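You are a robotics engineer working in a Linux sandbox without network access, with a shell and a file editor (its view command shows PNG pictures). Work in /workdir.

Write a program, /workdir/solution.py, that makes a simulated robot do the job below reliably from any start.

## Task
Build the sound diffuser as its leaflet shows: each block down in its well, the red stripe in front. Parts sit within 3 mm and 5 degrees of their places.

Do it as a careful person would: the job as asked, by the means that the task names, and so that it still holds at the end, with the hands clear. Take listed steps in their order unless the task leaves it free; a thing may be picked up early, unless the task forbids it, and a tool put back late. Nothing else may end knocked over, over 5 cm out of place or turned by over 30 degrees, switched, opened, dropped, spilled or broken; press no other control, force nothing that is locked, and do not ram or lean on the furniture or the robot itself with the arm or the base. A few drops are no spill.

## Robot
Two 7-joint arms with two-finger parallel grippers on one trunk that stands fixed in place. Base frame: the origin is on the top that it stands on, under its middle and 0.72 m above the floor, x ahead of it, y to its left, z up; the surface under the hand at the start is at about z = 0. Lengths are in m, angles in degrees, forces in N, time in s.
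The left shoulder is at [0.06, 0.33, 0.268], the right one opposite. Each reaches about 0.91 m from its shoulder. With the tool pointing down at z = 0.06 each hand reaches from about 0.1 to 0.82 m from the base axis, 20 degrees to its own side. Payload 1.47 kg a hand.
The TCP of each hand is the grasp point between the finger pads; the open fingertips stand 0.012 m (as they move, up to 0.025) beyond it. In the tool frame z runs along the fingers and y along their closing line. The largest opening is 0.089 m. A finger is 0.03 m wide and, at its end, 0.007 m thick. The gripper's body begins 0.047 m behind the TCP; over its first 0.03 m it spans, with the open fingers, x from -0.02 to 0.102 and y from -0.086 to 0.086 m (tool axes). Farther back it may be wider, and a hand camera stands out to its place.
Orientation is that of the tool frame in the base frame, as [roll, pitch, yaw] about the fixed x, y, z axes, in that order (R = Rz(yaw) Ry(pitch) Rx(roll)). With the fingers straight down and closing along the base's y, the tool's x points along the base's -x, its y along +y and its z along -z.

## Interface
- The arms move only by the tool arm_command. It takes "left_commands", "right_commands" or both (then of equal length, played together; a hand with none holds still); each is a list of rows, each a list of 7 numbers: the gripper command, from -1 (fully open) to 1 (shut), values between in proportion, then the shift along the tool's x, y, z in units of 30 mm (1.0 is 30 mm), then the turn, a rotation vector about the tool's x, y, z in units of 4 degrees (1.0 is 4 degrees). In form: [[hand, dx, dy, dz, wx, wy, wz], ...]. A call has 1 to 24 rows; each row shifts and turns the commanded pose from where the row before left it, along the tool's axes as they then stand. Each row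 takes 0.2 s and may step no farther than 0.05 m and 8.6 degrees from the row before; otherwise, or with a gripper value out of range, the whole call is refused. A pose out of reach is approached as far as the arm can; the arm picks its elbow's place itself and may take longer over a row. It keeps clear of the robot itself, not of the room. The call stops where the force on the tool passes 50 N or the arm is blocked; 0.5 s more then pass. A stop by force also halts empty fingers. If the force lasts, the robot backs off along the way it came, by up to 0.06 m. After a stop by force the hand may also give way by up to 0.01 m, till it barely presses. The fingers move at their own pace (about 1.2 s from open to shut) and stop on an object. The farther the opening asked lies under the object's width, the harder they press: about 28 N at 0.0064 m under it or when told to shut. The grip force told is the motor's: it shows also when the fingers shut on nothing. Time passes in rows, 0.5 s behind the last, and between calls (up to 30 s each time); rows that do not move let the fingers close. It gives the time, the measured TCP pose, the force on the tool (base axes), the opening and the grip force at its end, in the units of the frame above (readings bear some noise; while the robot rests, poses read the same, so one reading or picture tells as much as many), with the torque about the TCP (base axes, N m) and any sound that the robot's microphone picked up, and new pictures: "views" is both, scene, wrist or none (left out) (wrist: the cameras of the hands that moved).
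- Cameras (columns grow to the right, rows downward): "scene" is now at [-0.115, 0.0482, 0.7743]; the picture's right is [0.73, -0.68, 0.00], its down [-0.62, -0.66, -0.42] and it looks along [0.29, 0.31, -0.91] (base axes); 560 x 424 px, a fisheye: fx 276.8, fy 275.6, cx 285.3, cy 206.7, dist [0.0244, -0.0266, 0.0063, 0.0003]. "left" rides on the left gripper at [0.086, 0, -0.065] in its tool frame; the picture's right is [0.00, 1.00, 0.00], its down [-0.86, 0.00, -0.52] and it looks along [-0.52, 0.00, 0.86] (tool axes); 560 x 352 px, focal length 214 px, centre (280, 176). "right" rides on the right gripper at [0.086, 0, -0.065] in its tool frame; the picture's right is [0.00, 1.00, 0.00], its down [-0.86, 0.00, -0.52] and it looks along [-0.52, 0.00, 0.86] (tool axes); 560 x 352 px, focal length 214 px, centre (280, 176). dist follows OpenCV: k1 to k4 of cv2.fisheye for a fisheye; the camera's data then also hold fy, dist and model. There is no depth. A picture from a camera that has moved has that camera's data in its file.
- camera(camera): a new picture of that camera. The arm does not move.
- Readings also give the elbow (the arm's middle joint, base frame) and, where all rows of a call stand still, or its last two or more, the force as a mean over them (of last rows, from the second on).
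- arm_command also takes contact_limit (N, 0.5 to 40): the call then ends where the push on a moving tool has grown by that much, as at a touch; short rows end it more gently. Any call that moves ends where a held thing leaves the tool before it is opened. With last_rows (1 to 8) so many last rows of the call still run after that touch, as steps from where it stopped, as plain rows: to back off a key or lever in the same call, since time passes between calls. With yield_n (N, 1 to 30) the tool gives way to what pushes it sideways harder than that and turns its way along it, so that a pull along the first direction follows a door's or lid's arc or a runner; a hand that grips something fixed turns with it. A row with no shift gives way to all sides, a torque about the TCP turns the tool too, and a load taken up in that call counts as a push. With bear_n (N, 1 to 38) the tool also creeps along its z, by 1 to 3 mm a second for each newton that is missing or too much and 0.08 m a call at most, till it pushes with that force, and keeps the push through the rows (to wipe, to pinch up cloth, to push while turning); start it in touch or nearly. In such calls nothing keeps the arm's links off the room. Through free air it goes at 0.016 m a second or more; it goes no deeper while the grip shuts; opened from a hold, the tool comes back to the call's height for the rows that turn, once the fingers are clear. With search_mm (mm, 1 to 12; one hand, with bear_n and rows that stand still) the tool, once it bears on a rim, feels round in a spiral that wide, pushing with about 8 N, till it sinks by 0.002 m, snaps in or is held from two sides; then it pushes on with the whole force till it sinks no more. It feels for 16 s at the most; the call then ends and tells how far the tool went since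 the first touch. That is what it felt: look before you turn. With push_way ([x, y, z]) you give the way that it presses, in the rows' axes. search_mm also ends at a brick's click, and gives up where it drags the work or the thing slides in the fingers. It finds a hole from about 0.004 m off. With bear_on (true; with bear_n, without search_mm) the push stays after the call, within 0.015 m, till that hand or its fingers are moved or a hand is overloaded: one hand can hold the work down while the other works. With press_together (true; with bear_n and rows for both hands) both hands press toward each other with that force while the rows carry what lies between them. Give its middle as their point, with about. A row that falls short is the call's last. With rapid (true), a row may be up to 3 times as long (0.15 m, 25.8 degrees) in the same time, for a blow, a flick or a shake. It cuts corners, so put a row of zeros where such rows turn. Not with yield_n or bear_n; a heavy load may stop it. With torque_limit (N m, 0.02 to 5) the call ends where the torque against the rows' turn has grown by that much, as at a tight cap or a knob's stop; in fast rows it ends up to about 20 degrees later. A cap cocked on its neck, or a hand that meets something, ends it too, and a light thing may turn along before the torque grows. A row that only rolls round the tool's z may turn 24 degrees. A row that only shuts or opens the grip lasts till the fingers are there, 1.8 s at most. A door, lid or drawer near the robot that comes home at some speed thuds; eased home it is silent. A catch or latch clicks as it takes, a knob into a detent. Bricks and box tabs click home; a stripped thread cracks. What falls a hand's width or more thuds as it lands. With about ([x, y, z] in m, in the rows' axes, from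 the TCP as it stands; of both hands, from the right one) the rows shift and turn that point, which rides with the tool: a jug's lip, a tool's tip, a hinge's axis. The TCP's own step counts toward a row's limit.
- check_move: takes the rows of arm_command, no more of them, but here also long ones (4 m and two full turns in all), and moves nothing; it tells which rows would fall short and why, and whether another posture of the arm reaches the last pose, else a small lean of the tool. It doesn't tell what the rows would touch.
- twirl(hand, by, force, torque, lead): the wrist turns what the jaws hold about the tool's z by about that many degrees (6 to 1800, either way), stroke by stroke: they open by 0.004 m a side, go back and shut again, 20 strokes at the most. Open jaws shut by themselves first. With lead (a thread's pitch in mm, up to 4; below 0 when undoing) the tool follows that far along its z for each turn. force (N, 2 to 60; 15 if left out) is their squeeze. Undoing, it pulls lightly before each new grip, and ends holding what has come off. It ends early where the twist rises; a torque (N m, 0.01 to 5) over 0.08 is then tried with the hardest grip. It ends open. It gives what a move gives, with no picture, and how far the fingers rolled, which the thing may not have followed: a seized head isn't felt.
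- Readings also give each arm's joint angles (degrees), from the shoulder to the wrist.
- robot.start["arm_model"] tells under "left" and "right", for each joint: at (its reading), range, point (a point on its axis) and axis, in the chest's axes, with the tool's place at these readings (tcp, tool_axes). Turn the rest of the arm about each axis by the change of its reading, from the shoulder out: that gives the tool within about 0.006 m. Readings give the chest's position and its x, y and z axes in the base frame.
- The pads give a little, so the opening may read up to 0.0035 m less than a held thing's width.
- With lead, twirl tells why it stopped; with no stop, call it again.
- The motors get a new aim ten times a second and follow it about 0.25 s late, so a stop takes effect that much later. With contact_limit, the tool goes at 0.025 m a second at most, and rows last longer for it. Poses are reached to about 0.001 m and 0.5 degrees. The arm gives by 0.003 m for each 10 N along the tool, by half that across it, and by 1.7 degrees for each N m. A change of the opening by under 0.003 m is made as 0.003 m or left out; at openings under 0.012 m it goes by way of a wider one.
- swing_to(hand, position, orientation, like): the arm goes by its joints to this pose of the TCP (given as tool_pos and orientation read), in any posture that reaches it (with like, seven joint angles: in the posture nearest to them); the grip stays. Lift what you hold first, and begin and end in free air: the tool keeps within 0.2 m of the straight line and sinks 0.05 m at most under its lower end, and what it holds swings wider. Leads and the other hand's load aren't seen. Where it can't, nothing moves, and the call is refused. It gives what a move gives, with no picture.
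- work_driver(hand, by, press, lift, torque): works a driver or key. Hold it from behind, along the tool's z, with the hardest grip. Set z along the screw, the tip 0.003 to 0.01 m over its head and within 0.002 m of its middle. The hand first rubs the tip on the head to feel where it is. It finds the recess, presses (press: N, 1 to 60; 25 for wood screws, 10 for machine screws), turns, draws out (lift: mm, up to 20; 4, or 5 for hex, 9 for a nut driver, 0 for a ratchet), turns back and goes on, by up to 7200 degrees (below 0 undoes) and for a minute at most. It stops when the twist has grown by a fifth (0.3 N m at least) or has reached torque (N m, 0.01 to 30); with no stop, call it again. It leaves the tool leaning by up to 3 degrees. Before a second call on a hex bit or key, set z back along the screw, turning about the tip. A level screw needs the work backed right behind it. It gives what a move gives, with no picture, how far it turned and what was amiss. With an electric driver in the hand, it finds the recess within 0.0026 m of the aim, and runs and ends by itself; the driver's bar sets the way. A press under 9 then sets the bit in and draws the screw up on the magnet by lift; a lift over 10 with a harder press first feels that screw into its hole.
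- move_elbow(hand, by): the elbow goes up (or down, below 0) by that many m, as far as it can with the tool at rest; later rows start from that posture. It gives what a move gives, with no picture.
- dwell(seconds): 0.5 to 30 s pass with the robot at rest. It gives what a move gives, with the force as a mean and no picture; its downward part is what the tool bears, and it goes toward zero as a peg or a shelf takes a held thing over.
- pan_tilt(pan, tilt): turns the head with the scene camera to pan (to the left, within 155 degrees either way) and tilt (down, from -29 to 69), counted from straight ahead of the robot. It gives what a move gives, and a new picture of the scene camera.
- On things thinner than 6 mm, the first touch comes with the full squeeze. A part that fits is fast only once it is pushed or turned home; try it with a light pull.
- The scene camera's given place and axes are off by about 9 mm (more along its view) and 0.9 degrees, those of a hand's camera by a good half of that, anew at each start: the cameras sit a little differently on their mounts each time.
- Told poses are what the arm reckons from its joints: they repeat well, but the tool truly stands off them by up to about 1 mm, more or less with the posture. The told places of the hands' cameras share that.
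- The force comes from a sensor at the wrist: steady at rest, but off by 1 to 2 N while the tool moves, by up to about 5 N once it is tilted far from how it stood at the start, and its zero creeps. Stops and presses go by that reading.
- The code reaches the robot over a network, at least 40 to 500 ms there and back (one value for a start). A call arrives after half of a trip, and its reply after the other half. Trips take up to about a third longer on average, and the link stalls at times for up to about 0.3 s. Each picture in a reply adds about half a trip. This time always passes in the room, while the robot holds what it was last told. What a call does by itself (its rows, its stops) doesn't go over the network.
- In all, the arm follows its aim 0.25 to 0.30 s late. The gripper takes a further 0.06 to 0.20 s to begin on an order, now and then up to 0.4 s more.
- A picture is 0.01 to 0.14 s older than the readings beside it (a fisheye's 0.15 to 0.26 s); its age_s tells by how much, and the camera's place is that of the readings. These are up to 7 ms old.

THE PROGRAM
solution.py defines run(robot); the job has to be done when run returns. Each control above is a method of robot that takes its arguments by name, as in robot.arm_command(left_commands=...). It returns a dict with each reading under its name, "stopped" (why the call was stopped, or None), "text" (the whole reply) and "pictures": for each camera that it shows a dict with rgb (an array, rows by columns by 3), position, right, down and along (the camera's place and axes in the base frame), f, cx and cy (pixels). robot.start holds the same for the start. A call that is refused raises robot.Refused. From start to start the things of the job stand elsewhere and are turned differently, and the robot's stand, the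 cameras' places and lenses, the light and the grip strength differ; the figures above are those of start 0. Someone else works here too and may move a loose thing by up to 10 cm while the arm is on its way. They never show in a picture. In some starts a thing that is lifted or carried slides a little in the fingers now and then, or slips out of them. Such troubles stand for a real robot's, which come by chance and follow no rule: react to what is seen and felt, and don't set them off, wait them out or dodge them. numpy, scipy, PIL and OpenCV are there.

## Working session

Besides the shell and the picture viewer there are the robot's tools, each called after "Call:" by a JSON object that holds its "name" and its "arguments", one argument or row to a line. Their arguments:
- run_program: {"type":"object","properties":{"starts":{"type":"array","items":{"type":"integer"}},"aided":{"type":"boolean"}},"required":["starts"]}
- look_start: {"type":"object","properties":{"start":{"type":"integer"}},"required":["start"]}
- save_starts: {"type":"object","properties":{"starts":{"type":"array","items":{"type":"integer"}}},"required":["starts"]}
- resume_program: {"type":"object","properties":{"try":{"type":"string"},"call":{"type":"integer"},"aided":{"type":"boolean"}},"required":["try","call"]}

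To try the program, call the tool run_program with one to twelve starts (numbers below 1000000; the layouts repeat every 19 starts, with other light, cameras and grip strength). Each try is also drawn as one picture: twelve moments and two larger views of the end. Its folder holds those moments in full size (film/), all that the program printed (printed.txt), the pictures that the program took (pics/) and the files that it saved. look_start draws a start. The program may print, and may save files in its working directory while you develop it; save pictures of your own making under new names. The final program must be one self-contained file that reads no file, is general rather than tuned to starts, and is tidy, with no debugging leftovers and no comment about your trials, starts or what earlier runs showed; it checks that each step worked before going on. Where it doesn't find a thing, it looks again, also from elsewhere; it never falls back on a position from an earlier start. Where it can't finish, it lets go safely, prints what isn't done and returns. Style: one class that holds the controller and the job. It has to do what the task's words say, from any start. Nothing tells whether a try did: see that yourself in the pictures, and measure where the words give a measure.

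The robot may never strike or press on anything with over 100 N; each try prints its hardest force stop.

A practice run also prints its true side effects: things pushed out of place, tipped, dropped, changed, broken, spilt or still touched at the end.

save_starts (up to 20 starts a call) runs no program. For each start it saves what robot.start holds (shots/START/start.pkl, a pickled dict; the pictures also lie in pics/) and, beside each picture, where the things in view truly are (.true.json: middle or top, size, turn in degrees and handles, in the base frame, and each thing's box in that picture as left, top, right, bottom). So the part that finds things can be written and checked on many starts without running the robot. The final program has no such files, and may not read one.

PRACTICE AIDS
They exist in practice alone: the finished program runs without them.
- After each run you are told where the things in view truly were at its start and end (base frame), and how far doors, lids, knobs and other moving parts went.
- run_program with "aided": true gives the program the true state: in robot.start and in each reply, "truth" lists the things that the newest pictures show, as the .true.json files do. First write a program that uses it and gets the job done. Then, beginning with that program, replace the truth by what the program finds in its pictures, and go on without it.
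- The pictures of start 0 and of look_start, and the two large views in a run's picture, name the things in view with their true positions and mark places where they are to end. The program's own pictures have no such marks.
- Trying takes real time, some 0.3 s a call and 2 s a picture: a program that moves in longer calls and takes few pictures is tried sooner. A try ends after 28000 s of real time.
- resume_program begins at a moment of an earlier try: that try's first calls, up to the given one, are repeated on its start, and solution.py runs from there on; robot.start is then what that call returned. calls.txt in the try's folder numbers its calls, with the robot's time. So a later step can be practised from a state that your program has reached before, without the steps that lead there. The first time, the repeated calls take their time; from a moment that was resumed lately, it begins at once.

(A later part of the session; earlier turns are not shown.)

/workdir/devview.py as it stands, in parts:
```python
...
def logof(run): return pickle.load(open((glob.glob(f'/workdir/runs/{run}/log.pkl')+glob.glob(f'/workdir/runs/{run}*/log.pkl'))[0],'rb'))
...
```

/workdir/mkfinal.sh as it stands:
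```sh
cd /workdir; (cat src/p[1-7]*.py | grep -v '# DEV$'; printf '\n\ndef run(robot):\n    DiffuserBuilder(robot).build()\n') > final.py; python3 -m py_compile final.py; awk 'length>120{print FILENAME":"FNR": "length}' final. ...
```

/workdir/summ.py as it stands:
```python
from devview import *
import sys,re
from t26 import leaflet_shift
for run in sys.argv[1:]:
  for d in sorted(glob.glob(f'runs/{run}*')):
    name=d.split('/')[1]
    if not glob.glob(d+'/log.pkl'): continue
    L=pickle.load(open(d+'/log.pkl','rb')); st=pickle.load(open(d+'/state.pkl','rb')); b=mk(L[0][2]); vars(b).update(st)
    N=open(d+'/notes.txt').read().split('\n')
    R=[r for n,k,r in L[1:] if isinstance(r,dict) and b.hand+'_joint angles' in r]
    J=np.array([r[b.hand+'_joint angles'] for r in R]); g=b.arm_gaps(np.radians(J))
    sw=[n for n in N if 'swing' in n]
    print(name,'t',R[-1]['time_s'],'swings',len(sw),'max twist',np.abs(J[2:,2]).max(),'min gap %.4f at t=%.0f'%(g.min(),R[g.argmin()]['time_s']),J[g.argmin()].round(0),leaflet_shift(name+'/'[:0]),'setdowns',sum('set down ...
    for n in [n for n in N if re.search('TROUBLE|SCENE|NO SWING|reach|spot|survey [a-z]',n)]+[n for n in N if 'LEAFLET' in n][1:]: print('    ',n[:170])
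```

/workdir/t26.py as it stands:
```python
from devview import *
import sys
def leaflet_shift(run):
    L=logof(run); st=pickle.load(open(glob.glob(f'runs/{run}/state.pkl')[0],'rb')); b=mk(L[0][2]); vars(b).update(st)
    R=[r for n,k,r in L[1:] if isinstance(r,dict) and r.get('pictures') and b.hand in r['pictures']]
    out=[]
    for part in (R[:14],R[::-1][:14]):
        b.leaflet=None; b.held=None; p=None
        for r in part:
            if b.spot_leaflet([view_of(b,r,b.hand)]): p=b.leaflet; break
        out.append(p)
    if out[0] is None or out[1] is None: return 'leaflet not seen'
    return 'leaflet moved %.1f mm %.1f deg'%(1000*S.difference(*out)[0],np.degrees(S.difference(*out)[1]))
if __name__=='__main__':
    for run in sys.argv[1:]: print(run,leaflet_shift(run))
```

Call:
{"name": "run_program", "arguments": {
  "starts": [2026,2077,2068,2059,2500,2503,2508,2511],
  "aided": true
}}

```text
start 2026: the program ran to its end; ended at 732 s after 336 calls; force stops 0; side effects: none; picture: runs/032_start2026/film.png
truly, at the start (base frame, m): diffuser board middle [0.337, -0.422, 0.019], turned -87.0 degrees; white diffuser block middle [0.208, -0.277, 0.015], turned -86.0 degrees; white diffuser block middle [0.184, -0.626, 0.015], turned -83.0 degrees; white diffuser block middle [0.276, -0.254, 0.015], turned 96.0 degrees; white diffuser block middle [0.214, -0.69, 0.015], turned -63.0 degrees; yellow diffuser block middle [0.336, -0.264, 0.026], turned -96.0 degrees; yellow diffuser block middle [0.281, -0.582, 0.026], turned 38.0 degrees; yellow diffuser block middle [0.431, -0.263, 0.026], turned 105.0 degrees; yellow diffuser block middle [0.373, -0.606, 0.026], turned -107.0 degrees; brown diffuser block middle [0.416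, -0.153, 0.037], turned -97.0 degrees; brown diffuser block middle [0.441, -0.617, 0.037], turned -90.0 degrees; brown diffuser block middle [0.233, -0.133, 0.037], turned -127.0 degrees; brown diffuser block middle [0.342, -0.68, 0.037], turned -25.0 degrees; teal diffuser block middle [0.503, -0.186, 0.048], turned -99.0 degrees; teal diffuser block middle [0.354, -0.134, 0.048], turned -86.0 degrees; teal diffuser block middle [0.417, -0.696, 0.048], turned -141.0 degrees
truly, at the end (base frame, m): diffuser board middle [0.337, -0.422, 0.019], turned -87.0 degrees; white diffuser block middle [0.263, -0.491, 0.041], turned -87.0 degrees; white diffuser block middle [0.346, -0.399, 0.041], turned -88.0 degrees; white diffuser block middle [0.301, -0.357, 0.041], turned 2.0 degrees; white diffuser block middle [0.392, -0.441, 0.041], turned 93.0 degrees; yellow diffuser block middle [0.389, -0.353, 0.052], turned -87.0 degrees; yellow diffuser block middle [0.304, -0.445, 0.052], turned 93.0 degrees; yellow diffuser block middle [0.35, -0.487, 0.052], turned 93.0 degrees; yellow diffuser block middle [0.259, -0.403, 0.052], turned 2.0 degrees; brown diffuser block middle [0.26, -0.447, 0.063], turned -88.0 degrees; brown diffuser block middle [0.394, -0.485, 0.063], turned -88.0 degrees; brown diffuser block middle [0.344, -0.355, 0.063], turned 93.0 degrees; brown diffuser block middle [0.302, -0.401, 0.063], turned 2.0 degrees; teal diffuser block middle [0.307, -0.489, 0.074], turned -87.0 degrees; teal diffuser block middle [0.256, -0.359, 0.074], turned -88.0 degrees; teal diffuser block middle [0.39, -0.397, 0.074], turned -177.0 degrees
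Done: all 16 blocks are down in their wells.
cpu 36

start 2077: the program ran to its end; ended at 985 s after 536 calls; force stops 0; side effects: none; picture: runs/032_start2077/film.png
truly, at the start (base frame, m): diffuser board middle [0.383, -0.441, 0.019], turned -94.0 degrees; white diffuser block middle [0.182, -0.295, 0.015], turned -81.0 degrees; white diffuser block middle [0.175, -0.58, 0.015], turned -56.0 degrees; white diffuser block middle [0.262, -0.191, 0.015], turned -94.0 degrees; white diffuser block middle [0.264, -0.703, 0.015], turned -75.0 degrees; yellow diffuser block middle [0.377, -0.266, 0.026], turned -90.0 degrees; yellow diffuser block middle [0.18, -0.471, 0.026], turned -105.0 degrees; yellow diffuser block middle [0.467, -0.285, 0.026], turned -81.0 degrees; yellow diffuser block middle [0.331, -0.611, 0.026], turned -77.0 degrees; brown diffuser block middle [0.363, -0.177, 0.037], turned -101.0 degrees; brown diffuser block middle [0.426, -0.588, 0.037], turned -78.0 degrees; brown diffuser block middle [0.174, -0.153, 0.037], turned -82.0 degrees; brown diffuser block middle [0.371, -0.691, 0.037], turned -67.0 degrees; teal diffuser block middle [0.435, -0.207, 0.048], turned -100.0 degrees; teal diffuser block middle [0.339, -0.072, 0.048], turned -97.0 degrees; teal diffuser block middle [0.44, -0.657, 0.048], turned -66.0 degrees
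truly, at the end (base frame, m): diffuser board middle [0.383, -0.441, 0.019], turned -94.0 degrees; white diffuser block middle [0.435, -0.466, 0.041], turned -94.0 degrees; white diffuser block middle [0.301, -0.502, 0.041], turned -3.0 degrees; white diffuser block middle [0.353, -0.373, 0.041], turned 176.0 degrees; white diffuser block middle [0.395, -0.42, 0.041], turned -3.0 degrees; yellow diffuser block middle [0.306, -0.414, 0.052], turned -4.0 degrees; yellow diffuser block middle [0.441, -0.379, 0.052], turned -94.0 degrees; yellow diffuser block middle [0.388, -0.508, 0.052], turned 86.0 degrees; yellow diffuser block middle [0.347, -0.461, 0.052], turned -4.0 degrees; brown diffuser block middle [0.432, -0.511, 0.063], turned 86.0 degrees; brown diffuser block middle [0.304, -0.458, 0.063], turned -4.0 degrees; brown diffuser block middle [0.398, -0.376, 0.063], turned 86.0 degrees; brown diffuser block middle [0.351, -0.417, 0.063], turned -94.0 degrees; teal diffuser block middle [0.345, -0.505, 0.074], turned -94.0 degrees; teal diffuser block middle [0.31, -0.37, 0.074], turned 176.0 degrees; teal diffuser block middle [0.392, -0.464, 0.074], turned 87.0 degrees
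Trying again: the fingers did not close on the block.
Trying again: stopped in row 6 (right hand): the held thing left the tool; the commanded pose is now the measured one.
Trying again: stopped in row 3 (right hand): the held thing left the tool; the commanded pose is now the measured one.
Trying again: stopped in row 3 (right hand): the held thing left the tool; the commanded pose is now the measured one.
Done: all 16 blocks are down in their wells.
cpu 47

start 2068: the program ran to its end; ended at 696 s after 356 calls; force stops 0; side effects: none; picture: runs/032_start2068/film.png
truly, at the start (base frame, m): diffuser board middle [0.37, -0.432, 0.019], turned -91.0 degrees; white diffuser block middle [0.194, -0.362, 0.015], turned -75.0 degrees; white diffuser block middle [0.166, -0.584, 0.015], turned -75.0 degrees; white diffuser block middle [0.203, -0.298, 0.015], turned -100.0 degrees; white diffuser block middle [0.395, -0.779, 0.015], turned -128.0 degrees; yellow diffuser block middle [0.34, -0.255, 0.026], turned -114.0 degrees; yellow diffuser block middle [0.188, -0.514, 0.026], turned -119.0 degrees; yellow diffuser block middle [0.465, -0.28, 0.026], turned 20.0 degrees; yellow diffuser block middle [0.276, -0.579, 0.026], turned -90.0 degrees; brown diffuser block middle [0.366, -0.17, 0.037], turned -109.0 degrees; brown diffuser block middle [0.461, -0.596, 0.037], turned -94.0 degrees; brown diffuser block middle [0.212, -0.203, 0.037], turned 172.0 degrees; brown diffuser block middle [0.375, -0.694, 0.037], turned 129.0 degrees; teal diffuser block middle [0.458, -0.185, 0.048], turned -100.0 degrees; teal diffuser block middle [0.358, -0.089, 0.048], turned -52.0 degrees; teal diffuser block middle [0.463, -0.68, 0.048],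 turned -103.0 degrees
truly, at the end (base frame, m): diffuser board middle [0.37, -0.432, 0.019], turned -91.0 degrees; white diffuser block middle [0.336, -0.365, 0.041], turned 90.0 degrees; white diffuser block middle [0.291, -0.497, 0.041], turned -1.0 degrees; white diffuser block middle [0.424, -0.455, 0.041], turned -1.0 degrees; white diffuser block middle [0.38, -0.41, 0.041], turned 180.0 degrees; yellow diffuser block middle [0.379, -0.498, 0.052], turned -91.0 degrees; yellow diffuser block middle [0.292, -0.409, 0.052], turned -90.0 degrees; yellow diffuser block middle [0.336, -0.453, 0.052], turned 89.0 degrees; yellow diffuser block middle [0.425, -0.367, 0.052], turned -91.0 degrees; brown diffuser block middle [0.423, -0.498, 0.063], turned -1.0 degrees; brown diffuser block middle [0.292, -0.453, 0.063], turned -1.0 degrees; brown diffuser block middle [0.381, -0.366, 0.063], turned 89.0 degrees; brown diffuser block middle [0.336, -0.41, 0.063], turned 179.0 degrees; teal diffuser block middle [0.424, -0.41, 0.074], turned 179.0 degrees; teal diffuser block middle [0.293, -0.365, 0.074], turned -91.0 degrees; teal diffuser block middle [0.38, -0.454, 0.074], turned -91.0 degrees
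Done: all 16 blocks are down in their wells.
cpu 41

start 2059: the program ran to its end; ended at 840 s after 426 calls; force stops 0; side effects: none; picture: runs/032_start2059/film.png
truly, at the start (base frame, m): diffuser board middle [0.342, -0.362, 0.019], turned -89.0 degrees; white diffuser block middle [0.189, -0.281, 0.015], turned -71.0 degrees; white diffuser block middle [0.139, -0.486, 0.015], turned -94.0 degrees; white diffuser block middle [0.219, -0.197, 0.015], turned -100.0 degrees; white diffuser block middle [0.215, -0.638, 0.015], turned -175.0 degrees; yellow diffuser block middle [0.352, -0.223, 0.026], turned -96.0 degrees; yellow diffuser block middle [0.224, -0.511, 0.026], turned -118.0 degrees; yellow diffuser block middle [0.416, -0.222, 0.026], turned -86.0 degrees; yellow diffuser block middle [0.333, -0.531, 0.026], turned -113.0 degrees; brown diffuser block middle [0.341, -0.167, 0.037], turned -7.0 degrees; brown diffuser block middle [0.423, -0.528, 0.037], turned -57.0 degrees; brown diffuser block middle [0.207, -0.108, 0.037], turned -119.0 degrees; brown diffuser block middle [0.345, -0.636, 0.037], turned -89.0 degrees; teal diffuser block middle [0.48, -0.161, 0.048], turned -106.0 degrees; teal diffuser block middle [0.335, -0.091, 0.048], turned -147.0 degrees; teal diffuser block middle [0.427, -0.632, 0.048], turned -81.0 degrees
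truly, at the end (base frame, m): diffuser board middle [0.342, -0.362, 0.019], turned -89.0 degrees; white diffuser block middle [0.352, -0.34, 0.041], turned -89.0 degrees; white diffuser block middle [0.265, -0.429, 0.041], turned 91.0 degrees; white diffuser block middle [0.307, -0.296, 0.041], turned -89.0 degrees; white diffuser block middle [0.396, -0.383, 0.041], turned 1.0 degrees; yellow diffuser block middle [0.353, -0.427, 0.052], turned 1.0 degrees; yellow diffuser block middle [0.395, -0.296, 0.052], turned -89.0 degrees; yellow diffuser block middle [0.264, -0.34, 0.052], turned 1.0 degrees; yellow diffuser block middle [0.309, -0.385, 0.052], turned -89.0 degrees; brown diffuser block middle [0.397, -0.427, 0.063], turned -90.0 degrees; brown diffuser block middle [0.265, -0.385, 0.063], turned 0.0 degrees; brown diffuser block middle [0.351, -0.296, 0.063], turned 91.0 degrees; brown diffuser block middle [0.308, -0.34, 0.063], turned -89.0 degrees; teal diffuser block middle [0.309, -0.428, 0.074], turned -89.0 degrees; teal diffuser block middle [0.264, -0.297, 0.074], turned -179.0 degrees; teal diffuser block middle [0.396, -0.339, 0.074], turned -90.0 degrees
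Trying again: the fingers did not close on the block.
Done: all 16 blocks are down in their wells.
cpu 56

start 2500: the program ran to its end; ended at 619 s after 323 calls; force stops 0; side effects: none; picture: runs/032_start2500/film.png
truly, at the start (base frame, m): diffuser board middle [0.475, 0.362, 0.019], turned 90.0 degrees; white diffuser block middle [0.513, 0.177, 0.015], turned -67.0 degrees; white diffuser block middle [0.716, 0.563, 0.015], turned 121.0 degrees; white diffuser block middle [0.602, 0.165, 0.015], turned 0.0 degrees; white diffuser block middle [0.638, 0.717, 0.015], turned 110.0 degrees; yellow diffuser block middle [0.636, 0.286, 0.026], turned 171.0 degrees; yellow diffuser block middle [0.707, 0.414, 0.026], turned 97.0 degrees; yellow diffuser block middle [0.4, 0.219, 0.026], turned 84.0 degrees; yellow diffuser block middle [0.576, 0.515, 0.026], turned 91.0 degrees; brown diffuser block middle [0.499, 0.109, 0.037], turned 70.0 degrees; brown diffuser block middle [0.39, 0.522, 0.037], turned -50.0 degrees; brown diffuser block middle [0.669, 0.119, 0.037], turned 94.0 degrees; brown diffuser block middle [0.51, 0.609, 0.037], turned 69.0 degrees; teal diffuser block middle [0.4, 0.143, 0.048], turned -21.0 degrees; teal diffuser block middle [0.491, 0.007, 0.048], turned 98.0 degrees; teal diffuser block middle [0.429, 0.651, 0.048], turned 93.0 degrees
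truly, at the end (base frame, m): diffuser board middle [0.475, 0.362, 0.019], turned 90.0 degrees; white diffuser block middle [0.421, 0.383, 0.041], turned 0.0 degrees; white diffuser block middle [0.465, 0.339, 0.041], turned 90.0 degrees; white diffuser block middle [0.51, 0.295, 0.041], turned 90.0 degrees; white diffuser block middle [0.553, 0.427, 0.041], turned 0.0 degrees; yellow diffuser block middle [0.465, 0.427, 0.052], turned 90.0 degrees; yellow diffuser block middle [0.509, 0.383, 0.052], turned 0.0 degrees; yellow diffuser block middle [0.421, 0.295, 0.052], turned 90.0 degrees; yellow diffuser block middle [0.553, 0.34, 0.052], turned 90.0 degrees; brown diffuser block middle [0.465, 0.295, 0.063], turned -180.0 degrees; brown diffuser block middle [0.421, 0.427, 0.063], turned -90.0 degrees; brown diffuser block middle [0.509, 0.339, 0.063], turned 180.0 degrees; brown diffuser block middle [0.553, 0.384, 0.063], turned 0.0 degrees; teal diffuser block middle [0.51, 0.428, 0.074], turned 0.0 degrees; teal diffuser block middle [0.466, 0.383, 0.074], turned 90.0 degrees; teal diffuser block middle [0.422, 0.34, 0.074], turned 0.0 degrees
Done: all 16 blocks are down in their wells.
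cpu 37

start 2503: the program ran to its end; ended at 820 s after 380 calls; force stops 0; side effects: none; picture: runs/032_start2503/film.png
truly, at the start (base frame, m): diffuser board middle [0.458, 0.38, 0.019], turned 90.0 degrees; white diffuser block middle [0.651, 0.325, 0.015], turned 117.0 degrees; white diffuser block middle [0.554, 0.546, 0.015], turned 100.0 degrees; white diffuser block middle [0.558, 0.143, 0.015], turned 68.0 degrees; white diffuser block middle [0.604, 0.685, 0.015], turned 91.0 degrees; yellow diffuser block middle [0.485, 0.233, 0.026], turned 66.0 degrees; yellow diffuser block middle [0.672, 0.452, 0.026], turned -95.0 degrees; yellow diffuser block middle [0.398, 0.227, 0.026], turned 75.0 degrees; yellow diffuser block middle [0.468, 0.581, 0.026], turned 66.0 degrees; brown diffuser block middle [0.476, 0.138, 0.037], turned 76.0 degrees; brown diffuser block middle [0.39, 0.531, 0.037], turned 110.0 degrees; brown diffuser block middle [0.663, 0.166, 0.037], turned 71.0 degrees; brown diffuser block middle [0.498, 0.646, 0.037], turned 94.0 degrees; teal diffuser block middle [0.398, 0.144, 0.048], turned 95.0 degrees; teal diffuser block middle [0.502, 0.066, 0.048], turned 114.0 degrees; teal diffuser block middle [0.382, 0.631, 0.048], turned 120.0 degrees
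truly, at the end (base frame, m): diffuser board middle [0.458, 0.38, 0.019], turned 90.0 degrees; white diffuser block middle [0.492, 0.314, 0.041], turned -90.0 degrees; white diffuser block middle [0.536, 0.446, 0.041], turned -1.0 degrees; white diffuser block middle [0.404, 0.402, 0.041], turned 90.0 degrees; white diffuser block middle [0.448, 0.358, 0.041], turned 90.0 degrees; yellow diffuser block middle [0.448, 0.446, 0.052], turned -90.0 degrees; yellow diffuser block middle [0.536, 0.358, 0.052], turned 0.0 degrees; yellow diffuser block middle [0.404, 0.314, 0.052], turned 90.0 degrees; yellow diffuser block middle [0.492, 0.403, 0.052], turned -90.0 degrees; brown diffuser block middle [0.448, 0.314, 0.063], turned 90.0 degrees; brown diffuser block middle [0.404, 0.447, 0.063], turned 0.0 degrees; brown diffuser block middle [0.536, 0.402, 0.063], turned 0.0 degrees; brown diffuser block middle [0.492, 0.358, 0.063], turned 90.0 degrees; teal diffuser block middle [0.536, 0.314, 0.074], turned -179.0 degrees; teal diffuser block middle [0.448, 0.402, 0.074], turned 90.0 degrees; teal diffuser block middle [0.492, 0.446, 0.074], turned -90.0 degrees
Trying again: the yellow block did not go down into its well.
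Done: all 16 blocks are down in their wells.
cpu 46

start 2508: the program ran to its end; ended at 888 s after 376 calls; force stops 0; side effects: none; picture: runs/032_start2508/film.png
truly, at the start (base frame, m): diffuser board middle [0.484, 0.367, 0.019], turned 87.0 degrees; white diffuser block middle [0.693, 0.285, 0.015], turned 169.0 degrees; white diffuser block middle [0.655, 0.55, 0.015], turned 127.0 degrees; white diffuser block middle [0.609, 0.195, 0.015], turned 108.0 degrees; white diffuser block middle [0.709, 0.673, 0.015], turned 85.0 degrees; yellow diffuser block middle [0.482, 0.196, 0.026], turned 46.0 degrees; yellow diffuser block middle [0.685, 0.476, 0.026], turned -49.0 degrees; yellow diffuser block middle [0.414, 0.223, 0.026], turned 86.0 degrees; yellow diffuser block middle [0.503, 0.533, 0.026], turned 81.0 degrees; brown diffuser block middle [0.509, 0.118, 0.037], turned 83.0 degrees; brown diffuser block middle [0.429, 0.544, 0.037], turned 79.0 degrees; brown diffuser block middle [0.66, 0.076, 0.037], turned 92.0 degrees; brown diffuser block middle [0.511, 0.612, 0.037], turned 68.0 degrees; teal diffuser block middle [0.384, 0.157, 0.048], turned 110.0 degrees; teal diffuser block middle [0.501, 0.027, 0.048], turned 91.0 degrees; teal diffuser block middle [0.416, 0.607, 0.048], turned 100.0 degrees
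truly, at the end (base frame, m): diffuser board middle [0.484, 0.367, 0.019], turned 87.0 degrees; white diffuser block middle [0.514, 0.299, 0.041], turned -94.0 degrees; white diffuser block middle [0.565, 0.428, 0.041], turned 86.0 degrees; white diffuser block middle [0.431, 0.392, 0.041], turned 86.0 degrees; white diffuser block middle [0.472, 0.345, 0.041], turned 176.0 degrees; yellow diffuser block middle [0.478, 0.433, 0.052], turned -3.0 degrees; yellow diffuser block middle [0.519, 0.387, 0.052], turned -94.0 degrees; yellow diffuser block middle [0.427, 0.304, 0.052], turned 87.0 degrees; yellow diffuser block middle [0.56, 0.34, 0.052], turned 86.0 degrees; brown diffuser block middle [0.433, 0.436, 0.063], turned 86.0 degrees; brown diffuser block middle [0.563, 0.384, 0.063], turned 86.0 degrees; brown diffuser block middle [0.517, 0.343, 0.063], turned 176.0 degrees; brown diffuser block middle [0.47, 0.301, 0.063], turned 86.0 degrees; teal diffuser block middle [0.429, 0.348, 0.074], turned 176.0 degrees; teal diffuser block middle [0.475, 0.389, 0.074], turned 86.0 degrees; teal diffuser block middle [0.521, 0.431, 0.074], turned -3.0 degrees
Trying again: the fingers did not close on the block.
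Done: all 16 blocks are down in their wells.
cpu 56

start 2511: the program ran to its end; ended at 667 s after 365 calls; force stops 0; side effects: none; picture: runs/032_start2511/film.png
truly, at the start (base frame, m): diffuser board middle [0.477, 0.369, 0.019], turned 86.0 degrees; white diffuser block middle [0.652, 0.26, 0.015], turned 70.0 degrees; white diffuser block middle [0.453, 0.528, 0.015], turned 80.0 degrees; white diffuser block middle [0.566, 0.151, 0.015], turned 105.0 degrees; white diffuser block middle [0.69, 0.584, 0.015], turned 123.0 degrees; yellow diffuser block middle [0.485, 0.218, 0.026], turned 81.0 degrees; yellow diffuser block middle [0.661, 0.413, 0.026], turned 6.0 degrees; yellow diffuser block middle [0.416, 0.223, 0.026], turned 89.0 degrees; yellow diffuser block middle [0.548, 0.538, 0.026], turned 48.0 degrees; brown diffuser block middle [0.475, 0.152, 0.037], turned 97.0 degrees; brown diffuser block middle [0.377, 0.537, 0.037], turned 95.0 degrees; brown diffuser block middle [0.645, 0.081, 0.037], turned 53.0 degrees; brown diffuser block middle [0.488, 0.635, 0.037], turned 79.0 degrees; teal diffuser block middle [0.4, 0.151, 0.048], turned 18.0 degrees; teal diffuser block middle [0.499, 0.081, 0.048], turned 57.0 degrees; teal diffuser block middle [0.394, 0.647, 0.048], turned 110.0 degrees
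truly, at the end (base frame, m): diffuser board middle [0.477, 0.369, 0.019], turned 86.0 degrees; white diffuser block middle [0.56, 0.428, 0.041], turned 86.0 degrees; white diffuser block middle [0.425, 0.395, 0.041], turned 86.0 degrees; white diffuser block middle [0.506, 0.3, 0.041], turned 176.0 degrees; white diffuser block middle [0.466, 0.348, 0.041], turned 86.0 degrees; yellow diffuser block middle [0.553, 0.341, 0.052], turned 85.0 degrees; yellow diffuser block middle [0.513, 0.388, 0.052], turned -95.0 degrees; yellow diffuser block middle [0.419, 0.307, 0.052], turned 86.0 degrees; yellow diffuser block middle [0.473, 0.436, 0.052], turned -94.0 degrees; brown diffuser block middle [0.557, 0.384, 0.063], turned 176.0 degrees; brown diffuser block middle [0.429, 0.438, 0.063], turned 85.0 degrees; brown diffuser block middle [0.51, 0.344, 0.063], turned 86.0 degrees; brown diffuser block middle [0.462, 0.304, 0.063], turned 85.0 degrees; teal diffuser block middle [0.422, 0.351, 0.074], turned 86.0 degrees; teal diffuser block middle [0.469, 0.391, 0.074], turned 86.0 degrees; teal diffuser block middle [0.517, 0.432, 0.074], turned -94.0 degrees
Trying again: the fingers did not close on the block.
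Done: all 16 blocks are down in their wells.
cpu 28
```

```bash
cd /workdir; python3 summ.py 032; grep -h sighting runs/032*/notes.txt; grep -B12 -A14 "did not go down" runs/032_start2503/notes.txt | cut -c1-170
```

```text
032_start2026 t 731.4 swings 13 max twist 34.1 min gap 0.1478 at t=600 [ 15.  11.   3. 128.  -1.  41. -61.] leaflet moved 1.5 mm 0.0 deg setdowns 1 retries 0
032_start2059 t 839.6 swings 29 max twist 34.9 min gap 0.1854 at t=790 [ 26.  18.   2. 117.  -1.  44.  96.] leaflet moved 1.6 mm 0.1 deg setdowns 3 retries 0
     [315] TROUBLE the fingers did not close on the block
032_start2068 t 696.2 swings 17 max twist 31.6 min gap 0.1607 at t=618 [ 22.  20.   5. 116.  -2.  45.  30.] leaflet moved 3.0 mm 0.0 deg setdowns 2 retries 0
032_start2077 t 985.2 swings 35 max twist 34.1 min gap 0.1882 at t=909 [  8.  11.  16. 128.  -4.  41.  33.] leaflet moved 1.2 mm 0.2 deg setdowns 3 retries 0
     [184] SCENE [('brown', None, array([ 0.36, -0.18]))]
     [299] TROUBLE the fingers did not close on the block
     [510] TROUBLE stopped in row 6 (right hand): the held thing left the tool; the commanded pose is now the measured one
     [547] survey b[ 0.292 -0.29   0.02 ]90 views 6 count 16
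     [569] TROUBLE stopped in row 3 (right hand): the held thing left the tool; the commanded pose is now the measured one
     [601] survey b[ 0.295 -0.295  0.02 ]90 views 6 count 16
     [743] TROUBLE stopped in row 3 (right hand): the held thing left the tool; the commanded pose is now the measured one
032_start2500 t 618.6 swings 15 max twist 25.4 min gap 0.0011 at t=185 [-22.  58.   0.  60.   8.  61.  95.] leaflet moved 1.9 mm 0.8 deg setdowns 0 retries 5
032_start2503 t 819.5 swings 30 max twist 26.9 min gap 0.0069 at t=245 [-33.  48.  -0.  79.   0.  54. -33.] leaflet moved 0.1 mm 0.0 deg setdowns 0 retries 4
     [178] SCENE [('brown', None, array([0.48, 0.14]))]
     [333] TROUBLE the yellow block did not go down into its well
032_start2508 t 888.0 swings 17 max twist 23.1 min gap 0.0002 at t=228 [-34.  52.   5.  77.  16.  34. -48.] leaflet moved 0.4 mm 0.0 deg setdowns 2 retries 5
     [562] TROUBLE the fingers did not close on the block
032_start2511 t 666.7 swings 32 max twist 23.9 min gap 0.0008 at t=176 [-24.  53.  -1.  69.   9.  57.  94.] leaflet moved 1.0 mm 0.1 deg setdowns 1 retries 0
     [260] TROUBLE the fingers did not close on the block
[3] sighting 0.26 [ 0.3   -0.425]
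[2] sighting 0.51 [ 0.29  -0.395]
[2] sighting 0.37 [ 0.335 -0.455]
[3] sighting 0.29 [ 0.345 -0.465]
[2] sighting 1.33 [0.475 0.365]
[3] sighting 1.01 [0.465 0.385]
[3] sighting 1.32 [0.495 0.365]
[2] sighting 1.32 [0.485 0.375]
[295] push (0, 3) 0 False high 0.1 off [0.  0.5] F [0.2, -0.1, 4.2] 
[296] held [ 0.5 -0.6 -0.1] [ 1. -0. -0.] share 0.98 fits 5
[301] approach yellow at [0.4854 0.2339 0.026 ] moved 0.2 lean 0 heading 79
[301] take [0.    0.    1.    0.    0.028 0.   ] 0.024 cost -1.02
[313] held [ 0.1 -0.5 -0.1] [-0.9  0.   0. ] share 0.98 fits 10
[313] board [ 0.  -0.2] [  0.92 145.     0.94  82.  ]
[321] push (1, 0) 0 False high 2.7 off [0.7 0.6] F [0.2, -0.1, 5.2] 
[324] push (1, 0) 1 False high 2.7 off [0.7 0.4] F [0.0, 0.3, 6.8] 
[326] push (1, 0) 2 False high 2.6 off [0.7 0.2] F [-0.8, 0.4, 8.7] 
[329] push (1, 0) 3 False high 2.6 off [0.8 0. ] F [-0.9, 0.6, 8.9] 
[332] push (1, 0) 4 False high 2.5 off [0.7 0.2] F [-0.9, -0.3, 10.2] 
[333] held [ 0.2 -0.4 -1.6] [ 0.3  0.  -0. ] share 0.82 fits 5
[333] TROUBLE the yellow block did not go down into its well
[346] held [-0.1 -1.3 -1.8] [0.2 0.  0. ] share 0.86 fits 10
[346] board [0.1 0. ] [  0.97 138.     0.88  81.  ]
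[354] push (3, 2) 0 False high 1.1 off [ 0.1 -0. ] F [-0.3, -0.7, 6.3] 
[355] held [-0.2 -0.9 -0.5] [0.6 0.  0. ] share 0.82 fits 5
[382] swing [-22  -3  -9 106   0  76  64] [-21  -3  -9 106   0  76  64] 1.2 s None
[386] swing [-25   1 -13 103   0  77  70] [-25   1 -13 103   0  77  70] 1.5 s None
[389] swing [-25   1 -13 103   0  77  70] [-25   1 -13 103   0  77  70] 1.5 s None
[395] seated white (2, 3) dz 1.4 share 0.98 n 122
[395] seated white (3, 0) dz 0.8 share 0.96 n 172
[395] seated white (0, 1) dz 0.8 share 0.96 n 180
[395] seated white (1, 2) dz 1.2 share 0.94 n 124
[395] seated yellow (0, 3) dz 0.2 share 0.95 n 141
[395] seated yellow (3, 2) dz 0.6 share 0.93 n 176
[395] survey  views 6 count 16
```

```bash
cd /workdir; cat > t43.py <<'E'
from devview import *
L=logof('032_start2503')
for i,(n,k,r) in enumerate(L):
    if isinstance(r,dict) and 305<r['time_s']<358:
        p=np.array(r['left_tool_pos'])
        C=[t for t in r.get('truth',[]) if t['name'].startswith('yellow')]
        t=min(C,key=lambda t:np.linalg.norm(p-t['centre'])) if C else None
        print(i,round(r['time_s'],1),p,r['left_contact_force'],r['left_opening'],list(r.get('pictures',{})),t and (t['centre'],t['yaw'],t.get('size')))
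E
python3 t43.py; grep -h "push" runs/032*/notes.txt | awk '{print $7}' | sort -n | uniq -c | awk '{printf "%s:%s ",$2,$1}'; for f in runs/032*/notes.txt; do echo; echo $f; grep -h "push" $f | awk '{printf "%s%s ", $2=="push"? "":"", $7}'; done
```

```text
high:176 
runs/032_start2026/notes.txt
high high high high high high high high high high high high high high high high high high high high 
runs/032_start2059/notes.txt
high high high high high high high high high high high high high high high high high high 
runs/032_start2068/notes.txt
high high high high high high high high high high high high high high high high high high high high 
runs/032_start2077/notes.txt
high high high high high high high high high high high high high high high high 
runs/032_start2500/notes.txt
high high high high high high high high high high high high high high high high high high high high high high high high high high 
runs/032_start2503/notes.txt
high high high high high high high high high high high high high high high high high high high high high high high high high high high high high 
runs/032_start2508/notes.txt
high high high high high high high high high high high high high high high high high high high high high high high high high high high high 
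runs/032_start2511/notes.txt
high high high high high high high high high high high high high high high high high high high Traceback (most recent call last):
  File "/workdir/t43.py", line 4, in <module>
    if isinstance(r,dict) and 305<r['time_s']<358:
                                  ~^^^^^^^^^^
KeyError: 'time_s'
```

```bash
cd /workdir; sed -i "s/305<r\['time_s'\]<358/'time_s' in r and 305<r['time_s']<358/" t43.py; python3 t43.py; for f in runs/032*/notes.txt; do echo -n "${f:14:4}: "; grep -h "push" $f | awk '{printf "%s%s ", $5=="0"? "":"*", $8}'; echo; done
```

```text
137 306.6 [0.4854 0.2341 0.0475] [0.3, 0.0, 0.2] 0.064 [] ([0.485, 0.233, 0.026], 66.0, [0.04, 0.04, 0.052])
138 308.9 [0.4853 0.2341 0.0478] [0.2, 0.1, 0.2] 0.04 [] ([0.485, 0.233, 0.026], 66.0, [0.04, 0.04, 0.052])
139 310.4 [0.4849 0.2338 0.1632] [0.4, 0.1, -0.1] 0.04 [] ([0.485, 0.233, 0.141], 66.0, [0.04, 0.04, 0.052])
140 312.6 [0.5365 0.3589 0.1649] [0.4, 0.1, -0.3] 0.04 ['left'] ([0.537, 0.358, 0.143], 90.0, [0.04, 0.04, 0.052])
141 316.8 [0.5354 0.3573 0.0932] [0.2, 0.0, 0.0] 0.04 [] ([0.536, 0.357, 0.071], 90.0, [0.04, 0.04, 0.052])
142 317.9 [0.5362 0.3592 0.0882] [0.1, 0.1, -0.1] 0.04 [] ([0.537, 0.358, 0.066], 90.0, [0.04, 0.04, 0.052])
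143 320.8 [0.5364 0.359  0.0765] [0.2, -0.1, 5.2] 0.04 [] ([0.537, 0.357, 0.053], 90.0, [0.04, 0.04, 0.052])
144 323.6 [0.5363 0.3588 0.0765] [0.0, 0.3, 6.8] 0.04 [] ([0.537, 0.357, 0.053], 90.0, [0.04, 0.04, 0.052])
145 326.5 [0.5363 0.3586 0.0764] [-0.8, 0.4, 8.7] 0.04 [] ([0.537, 0.357, 0.053], 90.0, [0.04, 0.04, 0.052])
146 329.4 [0.5364 0.3585 0.0764] [-0.9, 0.6, 8.9] 0.04 [] ([0.537, 0.357, 0.053], 90.0, [0.04, 0.04, 0.052])
147 332.3 [0.5363 0.3587 0.0763] [-0.9, -0.3, 10.2] 0.04 [] ([0.537, 0.357, 0.052], 90.0, [0.04, 0.04, 0.052])
148 333.3 [0.5363 0.3587 0.0763] [-0.9, -0.3, 10.4] 0.04 ['left'] ([0.537, 0.357, 0.052], 90.0, [0.04, 0.04, 0.052])
149 335.0 [0.5342 0.3585 0.1582] [0.2, 0.1, -0.2] 0.04 [] ([0.534, 0.357, 0.134], 90.0, [0.04, 0.04, 0.052])
150 336.0 [0.5373 0.3582 0.1632] [0.1, 0.4, -0.3] 0.04 [] ([0.538, 0.357, 0.139], 90.0, [0.04, 0.04, 0.052])
151 338.1 [0.5181 0.383  0.1643] [0.4, -0.1, -0.1] 0.04 [] ([0.517, 0.382, 0.14], 48.0, [0.04, 0.04, 0.052])
152 340.2 [0.498  0.4032 0.1629] [0.3, 0.1, -0.1] 0.04 [] ([0.497, 0.403, 0.139], 7.0, [0.04, 0.04, 0.052])
153 342.3 [0.4764 0.4222 0.1632] [0.1, 0.1, -0.2] 0.04 [] ([0.476, 0.423, 0.139], -35.0, [0.04, 0.04, 0.052])
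154 344.3 [0.455  0.4403 0.1636] [0.2, 0.3, 0.0] 0.04 [] ([0.455, 0.443, 0.139], -76.0, [0.04, 0.04, 0.052])
155 346.2 [0.4477 0.4462 0.1632] [0.4, 0.1, -0.1] 0.04 ['left'] ([0.448, 0.448, 0.139], -90.0, [0.04, 0.04, 0.052])
156 350.4 [0.4479 0.4444 0.0959] [0.1, 0.2, 0.0] 0.04 [] ([0.448, 0.447, 0.072], -91.0, [0.04, 0.04, 0.052])
157 351.5 [0.4472 0.4442 0.0895] [0.0, 0.4, 0.1] 0.04 [] ([0.448, 0.447, 0.066], -90.0, [0.04, 0.04, 0.052])
158 354.3 [0.4482 0.4444 0.0767] [-0.3, -0.7, 6.3] 0.04 [] ([0.448, 0.447, 0.052], -90.0, [0.04, 0.04, 0.052])
159 355.4 [0.4482 0.4444 0.0767] [-0.4, -0.8, 6.4] 0.04 ['left'] ([0.448, 0.447, 0.052], -90.0, [0.04, 0.04, 0.052])
160 357.5 [0.4481 0.4443 0.0767] [0.0, 0.2, 0.7] 0.05 [] ([0.448, 0.446, 0.052], -90.0, [0.04, 0.04, 0.052])
2026: -0.1 9.8 *-0.1 -0.2 0.0 -0.0 -0.2 0.1 *-0.1 0.2 *0.1 -0.2 9.7 *-0.1 -0.1 0.1 0.1 0.1 0.2 0.5 
2059: 0.0 -0.3 0.1 9.7 *-0.1 -0.1 -0.1 -0.2 -0.1 -0.4 -0.3 6.3 *0.3 0.2 -0.1 -0.0 0.1 0.1 
2068: -0.1 -0.5 -0.2 1.5 *-0.6 0.1 -0.1 0.0 -0.1 -0.1 9.7 *0.1 6.7 *-0.1 7.3 *0.0 -0.1 1.2 -0.1 -0.1 
2077: -0.2 -0.2 0.1 1.1 0.0 -0.1 -0.5 0.0 0.0 -0.2 -0.2 -0.3 0.0 -0.1 -0.1 -0.1 
2500: -0.1 -0.4 9.5 *-0.3 10.0 *9.2 *-0.4 *-0.4 -0.1 -0.3 0.0 -0.0 *-0.1 9.8 *4.5 *-0.1 0.1 -0.1 -0.2 0.1 0.2 9.6 *9.4 *-0.1 *-0.2 0.1 
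2503: 6.7 *0.0 -0.2 -0.2 0.1 0.1 2.7 *2.7 *2.6 *2.6 *2.5 1.1 6.1 *-0.1 -0.2 9.5 *0.3 -0.2 -0.1 9.7 *-0.3 0.2 9.8 *4.5 *-0.1 9.6 *0.0 1.1 *0.1 
2508: 10.0 *9.6 *-0.2 *-0.3 -0.5 5.6 *-0.4 -0.2 0.1 9.6 *0.0 0.7 *-0.2 -0.2 9.8 *2.2 *0.1 0.0 0.0 -0.3 -0.1 -0.1 6.4 *-0.2 10.1 *9.7 *-0.0 *-0.1 
2511: -0.3 -0.3 0.1 0.3 0.0 -0.3 -0.0 0.3 -0.1 *-0.1 0.0 0.0 0.2 0.2 -0.2 *-0.3 -0.1 *-0.3 0.2 
```

```bash
cd /workdir; bash mkfinal.sh; python3 unused.py; cp final.py solution.py; cp -r src tmp/src_033; wc -l solution.py; grep -n "DEV\|debug\|note(\|open(\|truth" solution.py; grep -n "#" solution.py | cut -c1-150; md5sum solution.py
```

```text
python3.13: No module named pyflakes
unused method __init__
unused func run
unused local look_until views
undefined set()
1612 solution.py
18:# Pixel classes. The block colours stand in the order of the leaflet's steps.
24:BEVEL = 0.0005                  # how far a block's outline lies inside its sharp box
26:# The board's frame: origin on the table under its middle, x to the right, y away from the stripe.
30:WELLS = list(itertools.product(range(4), repeat=2))         # (column, row), row 0 at the stripe
32:# The leaflet's frame: origin under the middle of its lower edge, x to the right, y to its back.
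34:PLAN_MIDDLE, PLAN_HALF = np.array([0.1255, 0.057]), 0.046    # the view from above, on the sheet
37:BOARD_SCORE = 0.2               # the least match with the board that is worth a closer look
39:SURVEY_HEIGHT = 0.31            # the fingertips pass over the leaflets at this height
40:MAX_STRETCH = 0.638             # from the shoulder to the wrist
41:MAX_ROLL = np.radians(160)      # beyond this the arm swings its elbow out to spare the last joint
42:MAX_TWIST, TIGHT_TWIST = np.radians([20, 7])        # of the upper arm: anywhere, and near the leaflet
43:LEG = 6                         # poses of a journey between two checks of that twist
45:WIDE, NARROW = 0.024, 0.010     # how much wider than a block the fingers are opened
51:RIGHTING_TILT = np.radians(-50)  # a hold by which any lying block can be stood up
52:TOUCH, PUSH = 5.0, 7.0          # N: what counts as a touch, and the push that seats a block
55:MAX_SLIDE = 0.027               # how far a block can slide in the fingers and still be held
56:OVERRUN = 0.075                 # how far the hand goes on beyond a block that has slipped out
58:LEVEL = 0.012                   # the layers of the grid in which blocks are sought
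59:POINTS_PER_EDGE = 8             # points on one edge err together
68:# How far a fit may shift and turn a thing, along and about x, y and z.
337:        self.mount = np.eye(4)          # the hand camera's true pose in its told one
340:        self.plan = None                # well -> colour
341:        self.blocks = []                # all known blocks but the one in the hand
342:        self.held = None                # the block in the hand; its pose is in the tool frame
343:        self.set_out = None             # the tool's pose when the last rows began
344:        self.feet = {}                  # colour -> where the foot of the last lost block was
345:        self.spots = None               # places on the table where a block may be set down
346:        self.surveyed = False           # whether nothing has cast doubt on the last survey
347:        self.stations = 0               # how many further places have been looked from
348:        self.keep_away = []             # points that the held block is to be set down away from
349:        self.misses = []                # tool poses at which a grasp failed
350:        self.jams = []                  # wells that a block did not go into
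351:        self.dead_ends = []             # a colour for each time that no block of it could be taken
352:        self.troubles = 0               # since the last block was seated
354:    # ------------------------------------------------------------------ pictures
419:        view.light = (sharp / 128) ** 1.6           # on this scale blur leaves an edge where it is
438:    # ------------------------------------------------------------------ fitting shapes to edges
585:    # ------------------------------------------------------------------ finding the things
752:        for block, group in found:          # once more, now that it is known what hides what
792:    # ------------------------------------------------------------------ the arm and what it may hit
917:    # ------------------------------------------------------------------ moving
1003:    # ------------------------------------------------------------------ choosing grasps and places
1074:                facing = unit(tool[:3, 0] * [1, 1, 0]) @ (self.board - tool)[:3, 3]     # the camera's side shows most
1176:        # The urgent ones come first, because fuller wells would be in the hand's way.
1191:    # ------------------------------------------------------------------ looking round
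1223:        if abs(polar[3]) > 2.4:             # the last joint tells which way round the hand is turned
1364:    # ------------------------------------------------------------------ taking and placing a block
1481:        slide = min(self.height_over_seat(well), MAX_SLIDE)         # if it is down after all
1523:    # ------------------------------------------------------------------ the job
c15a15bc2d7c28a73f50a99edbacacd9  solution.py
```

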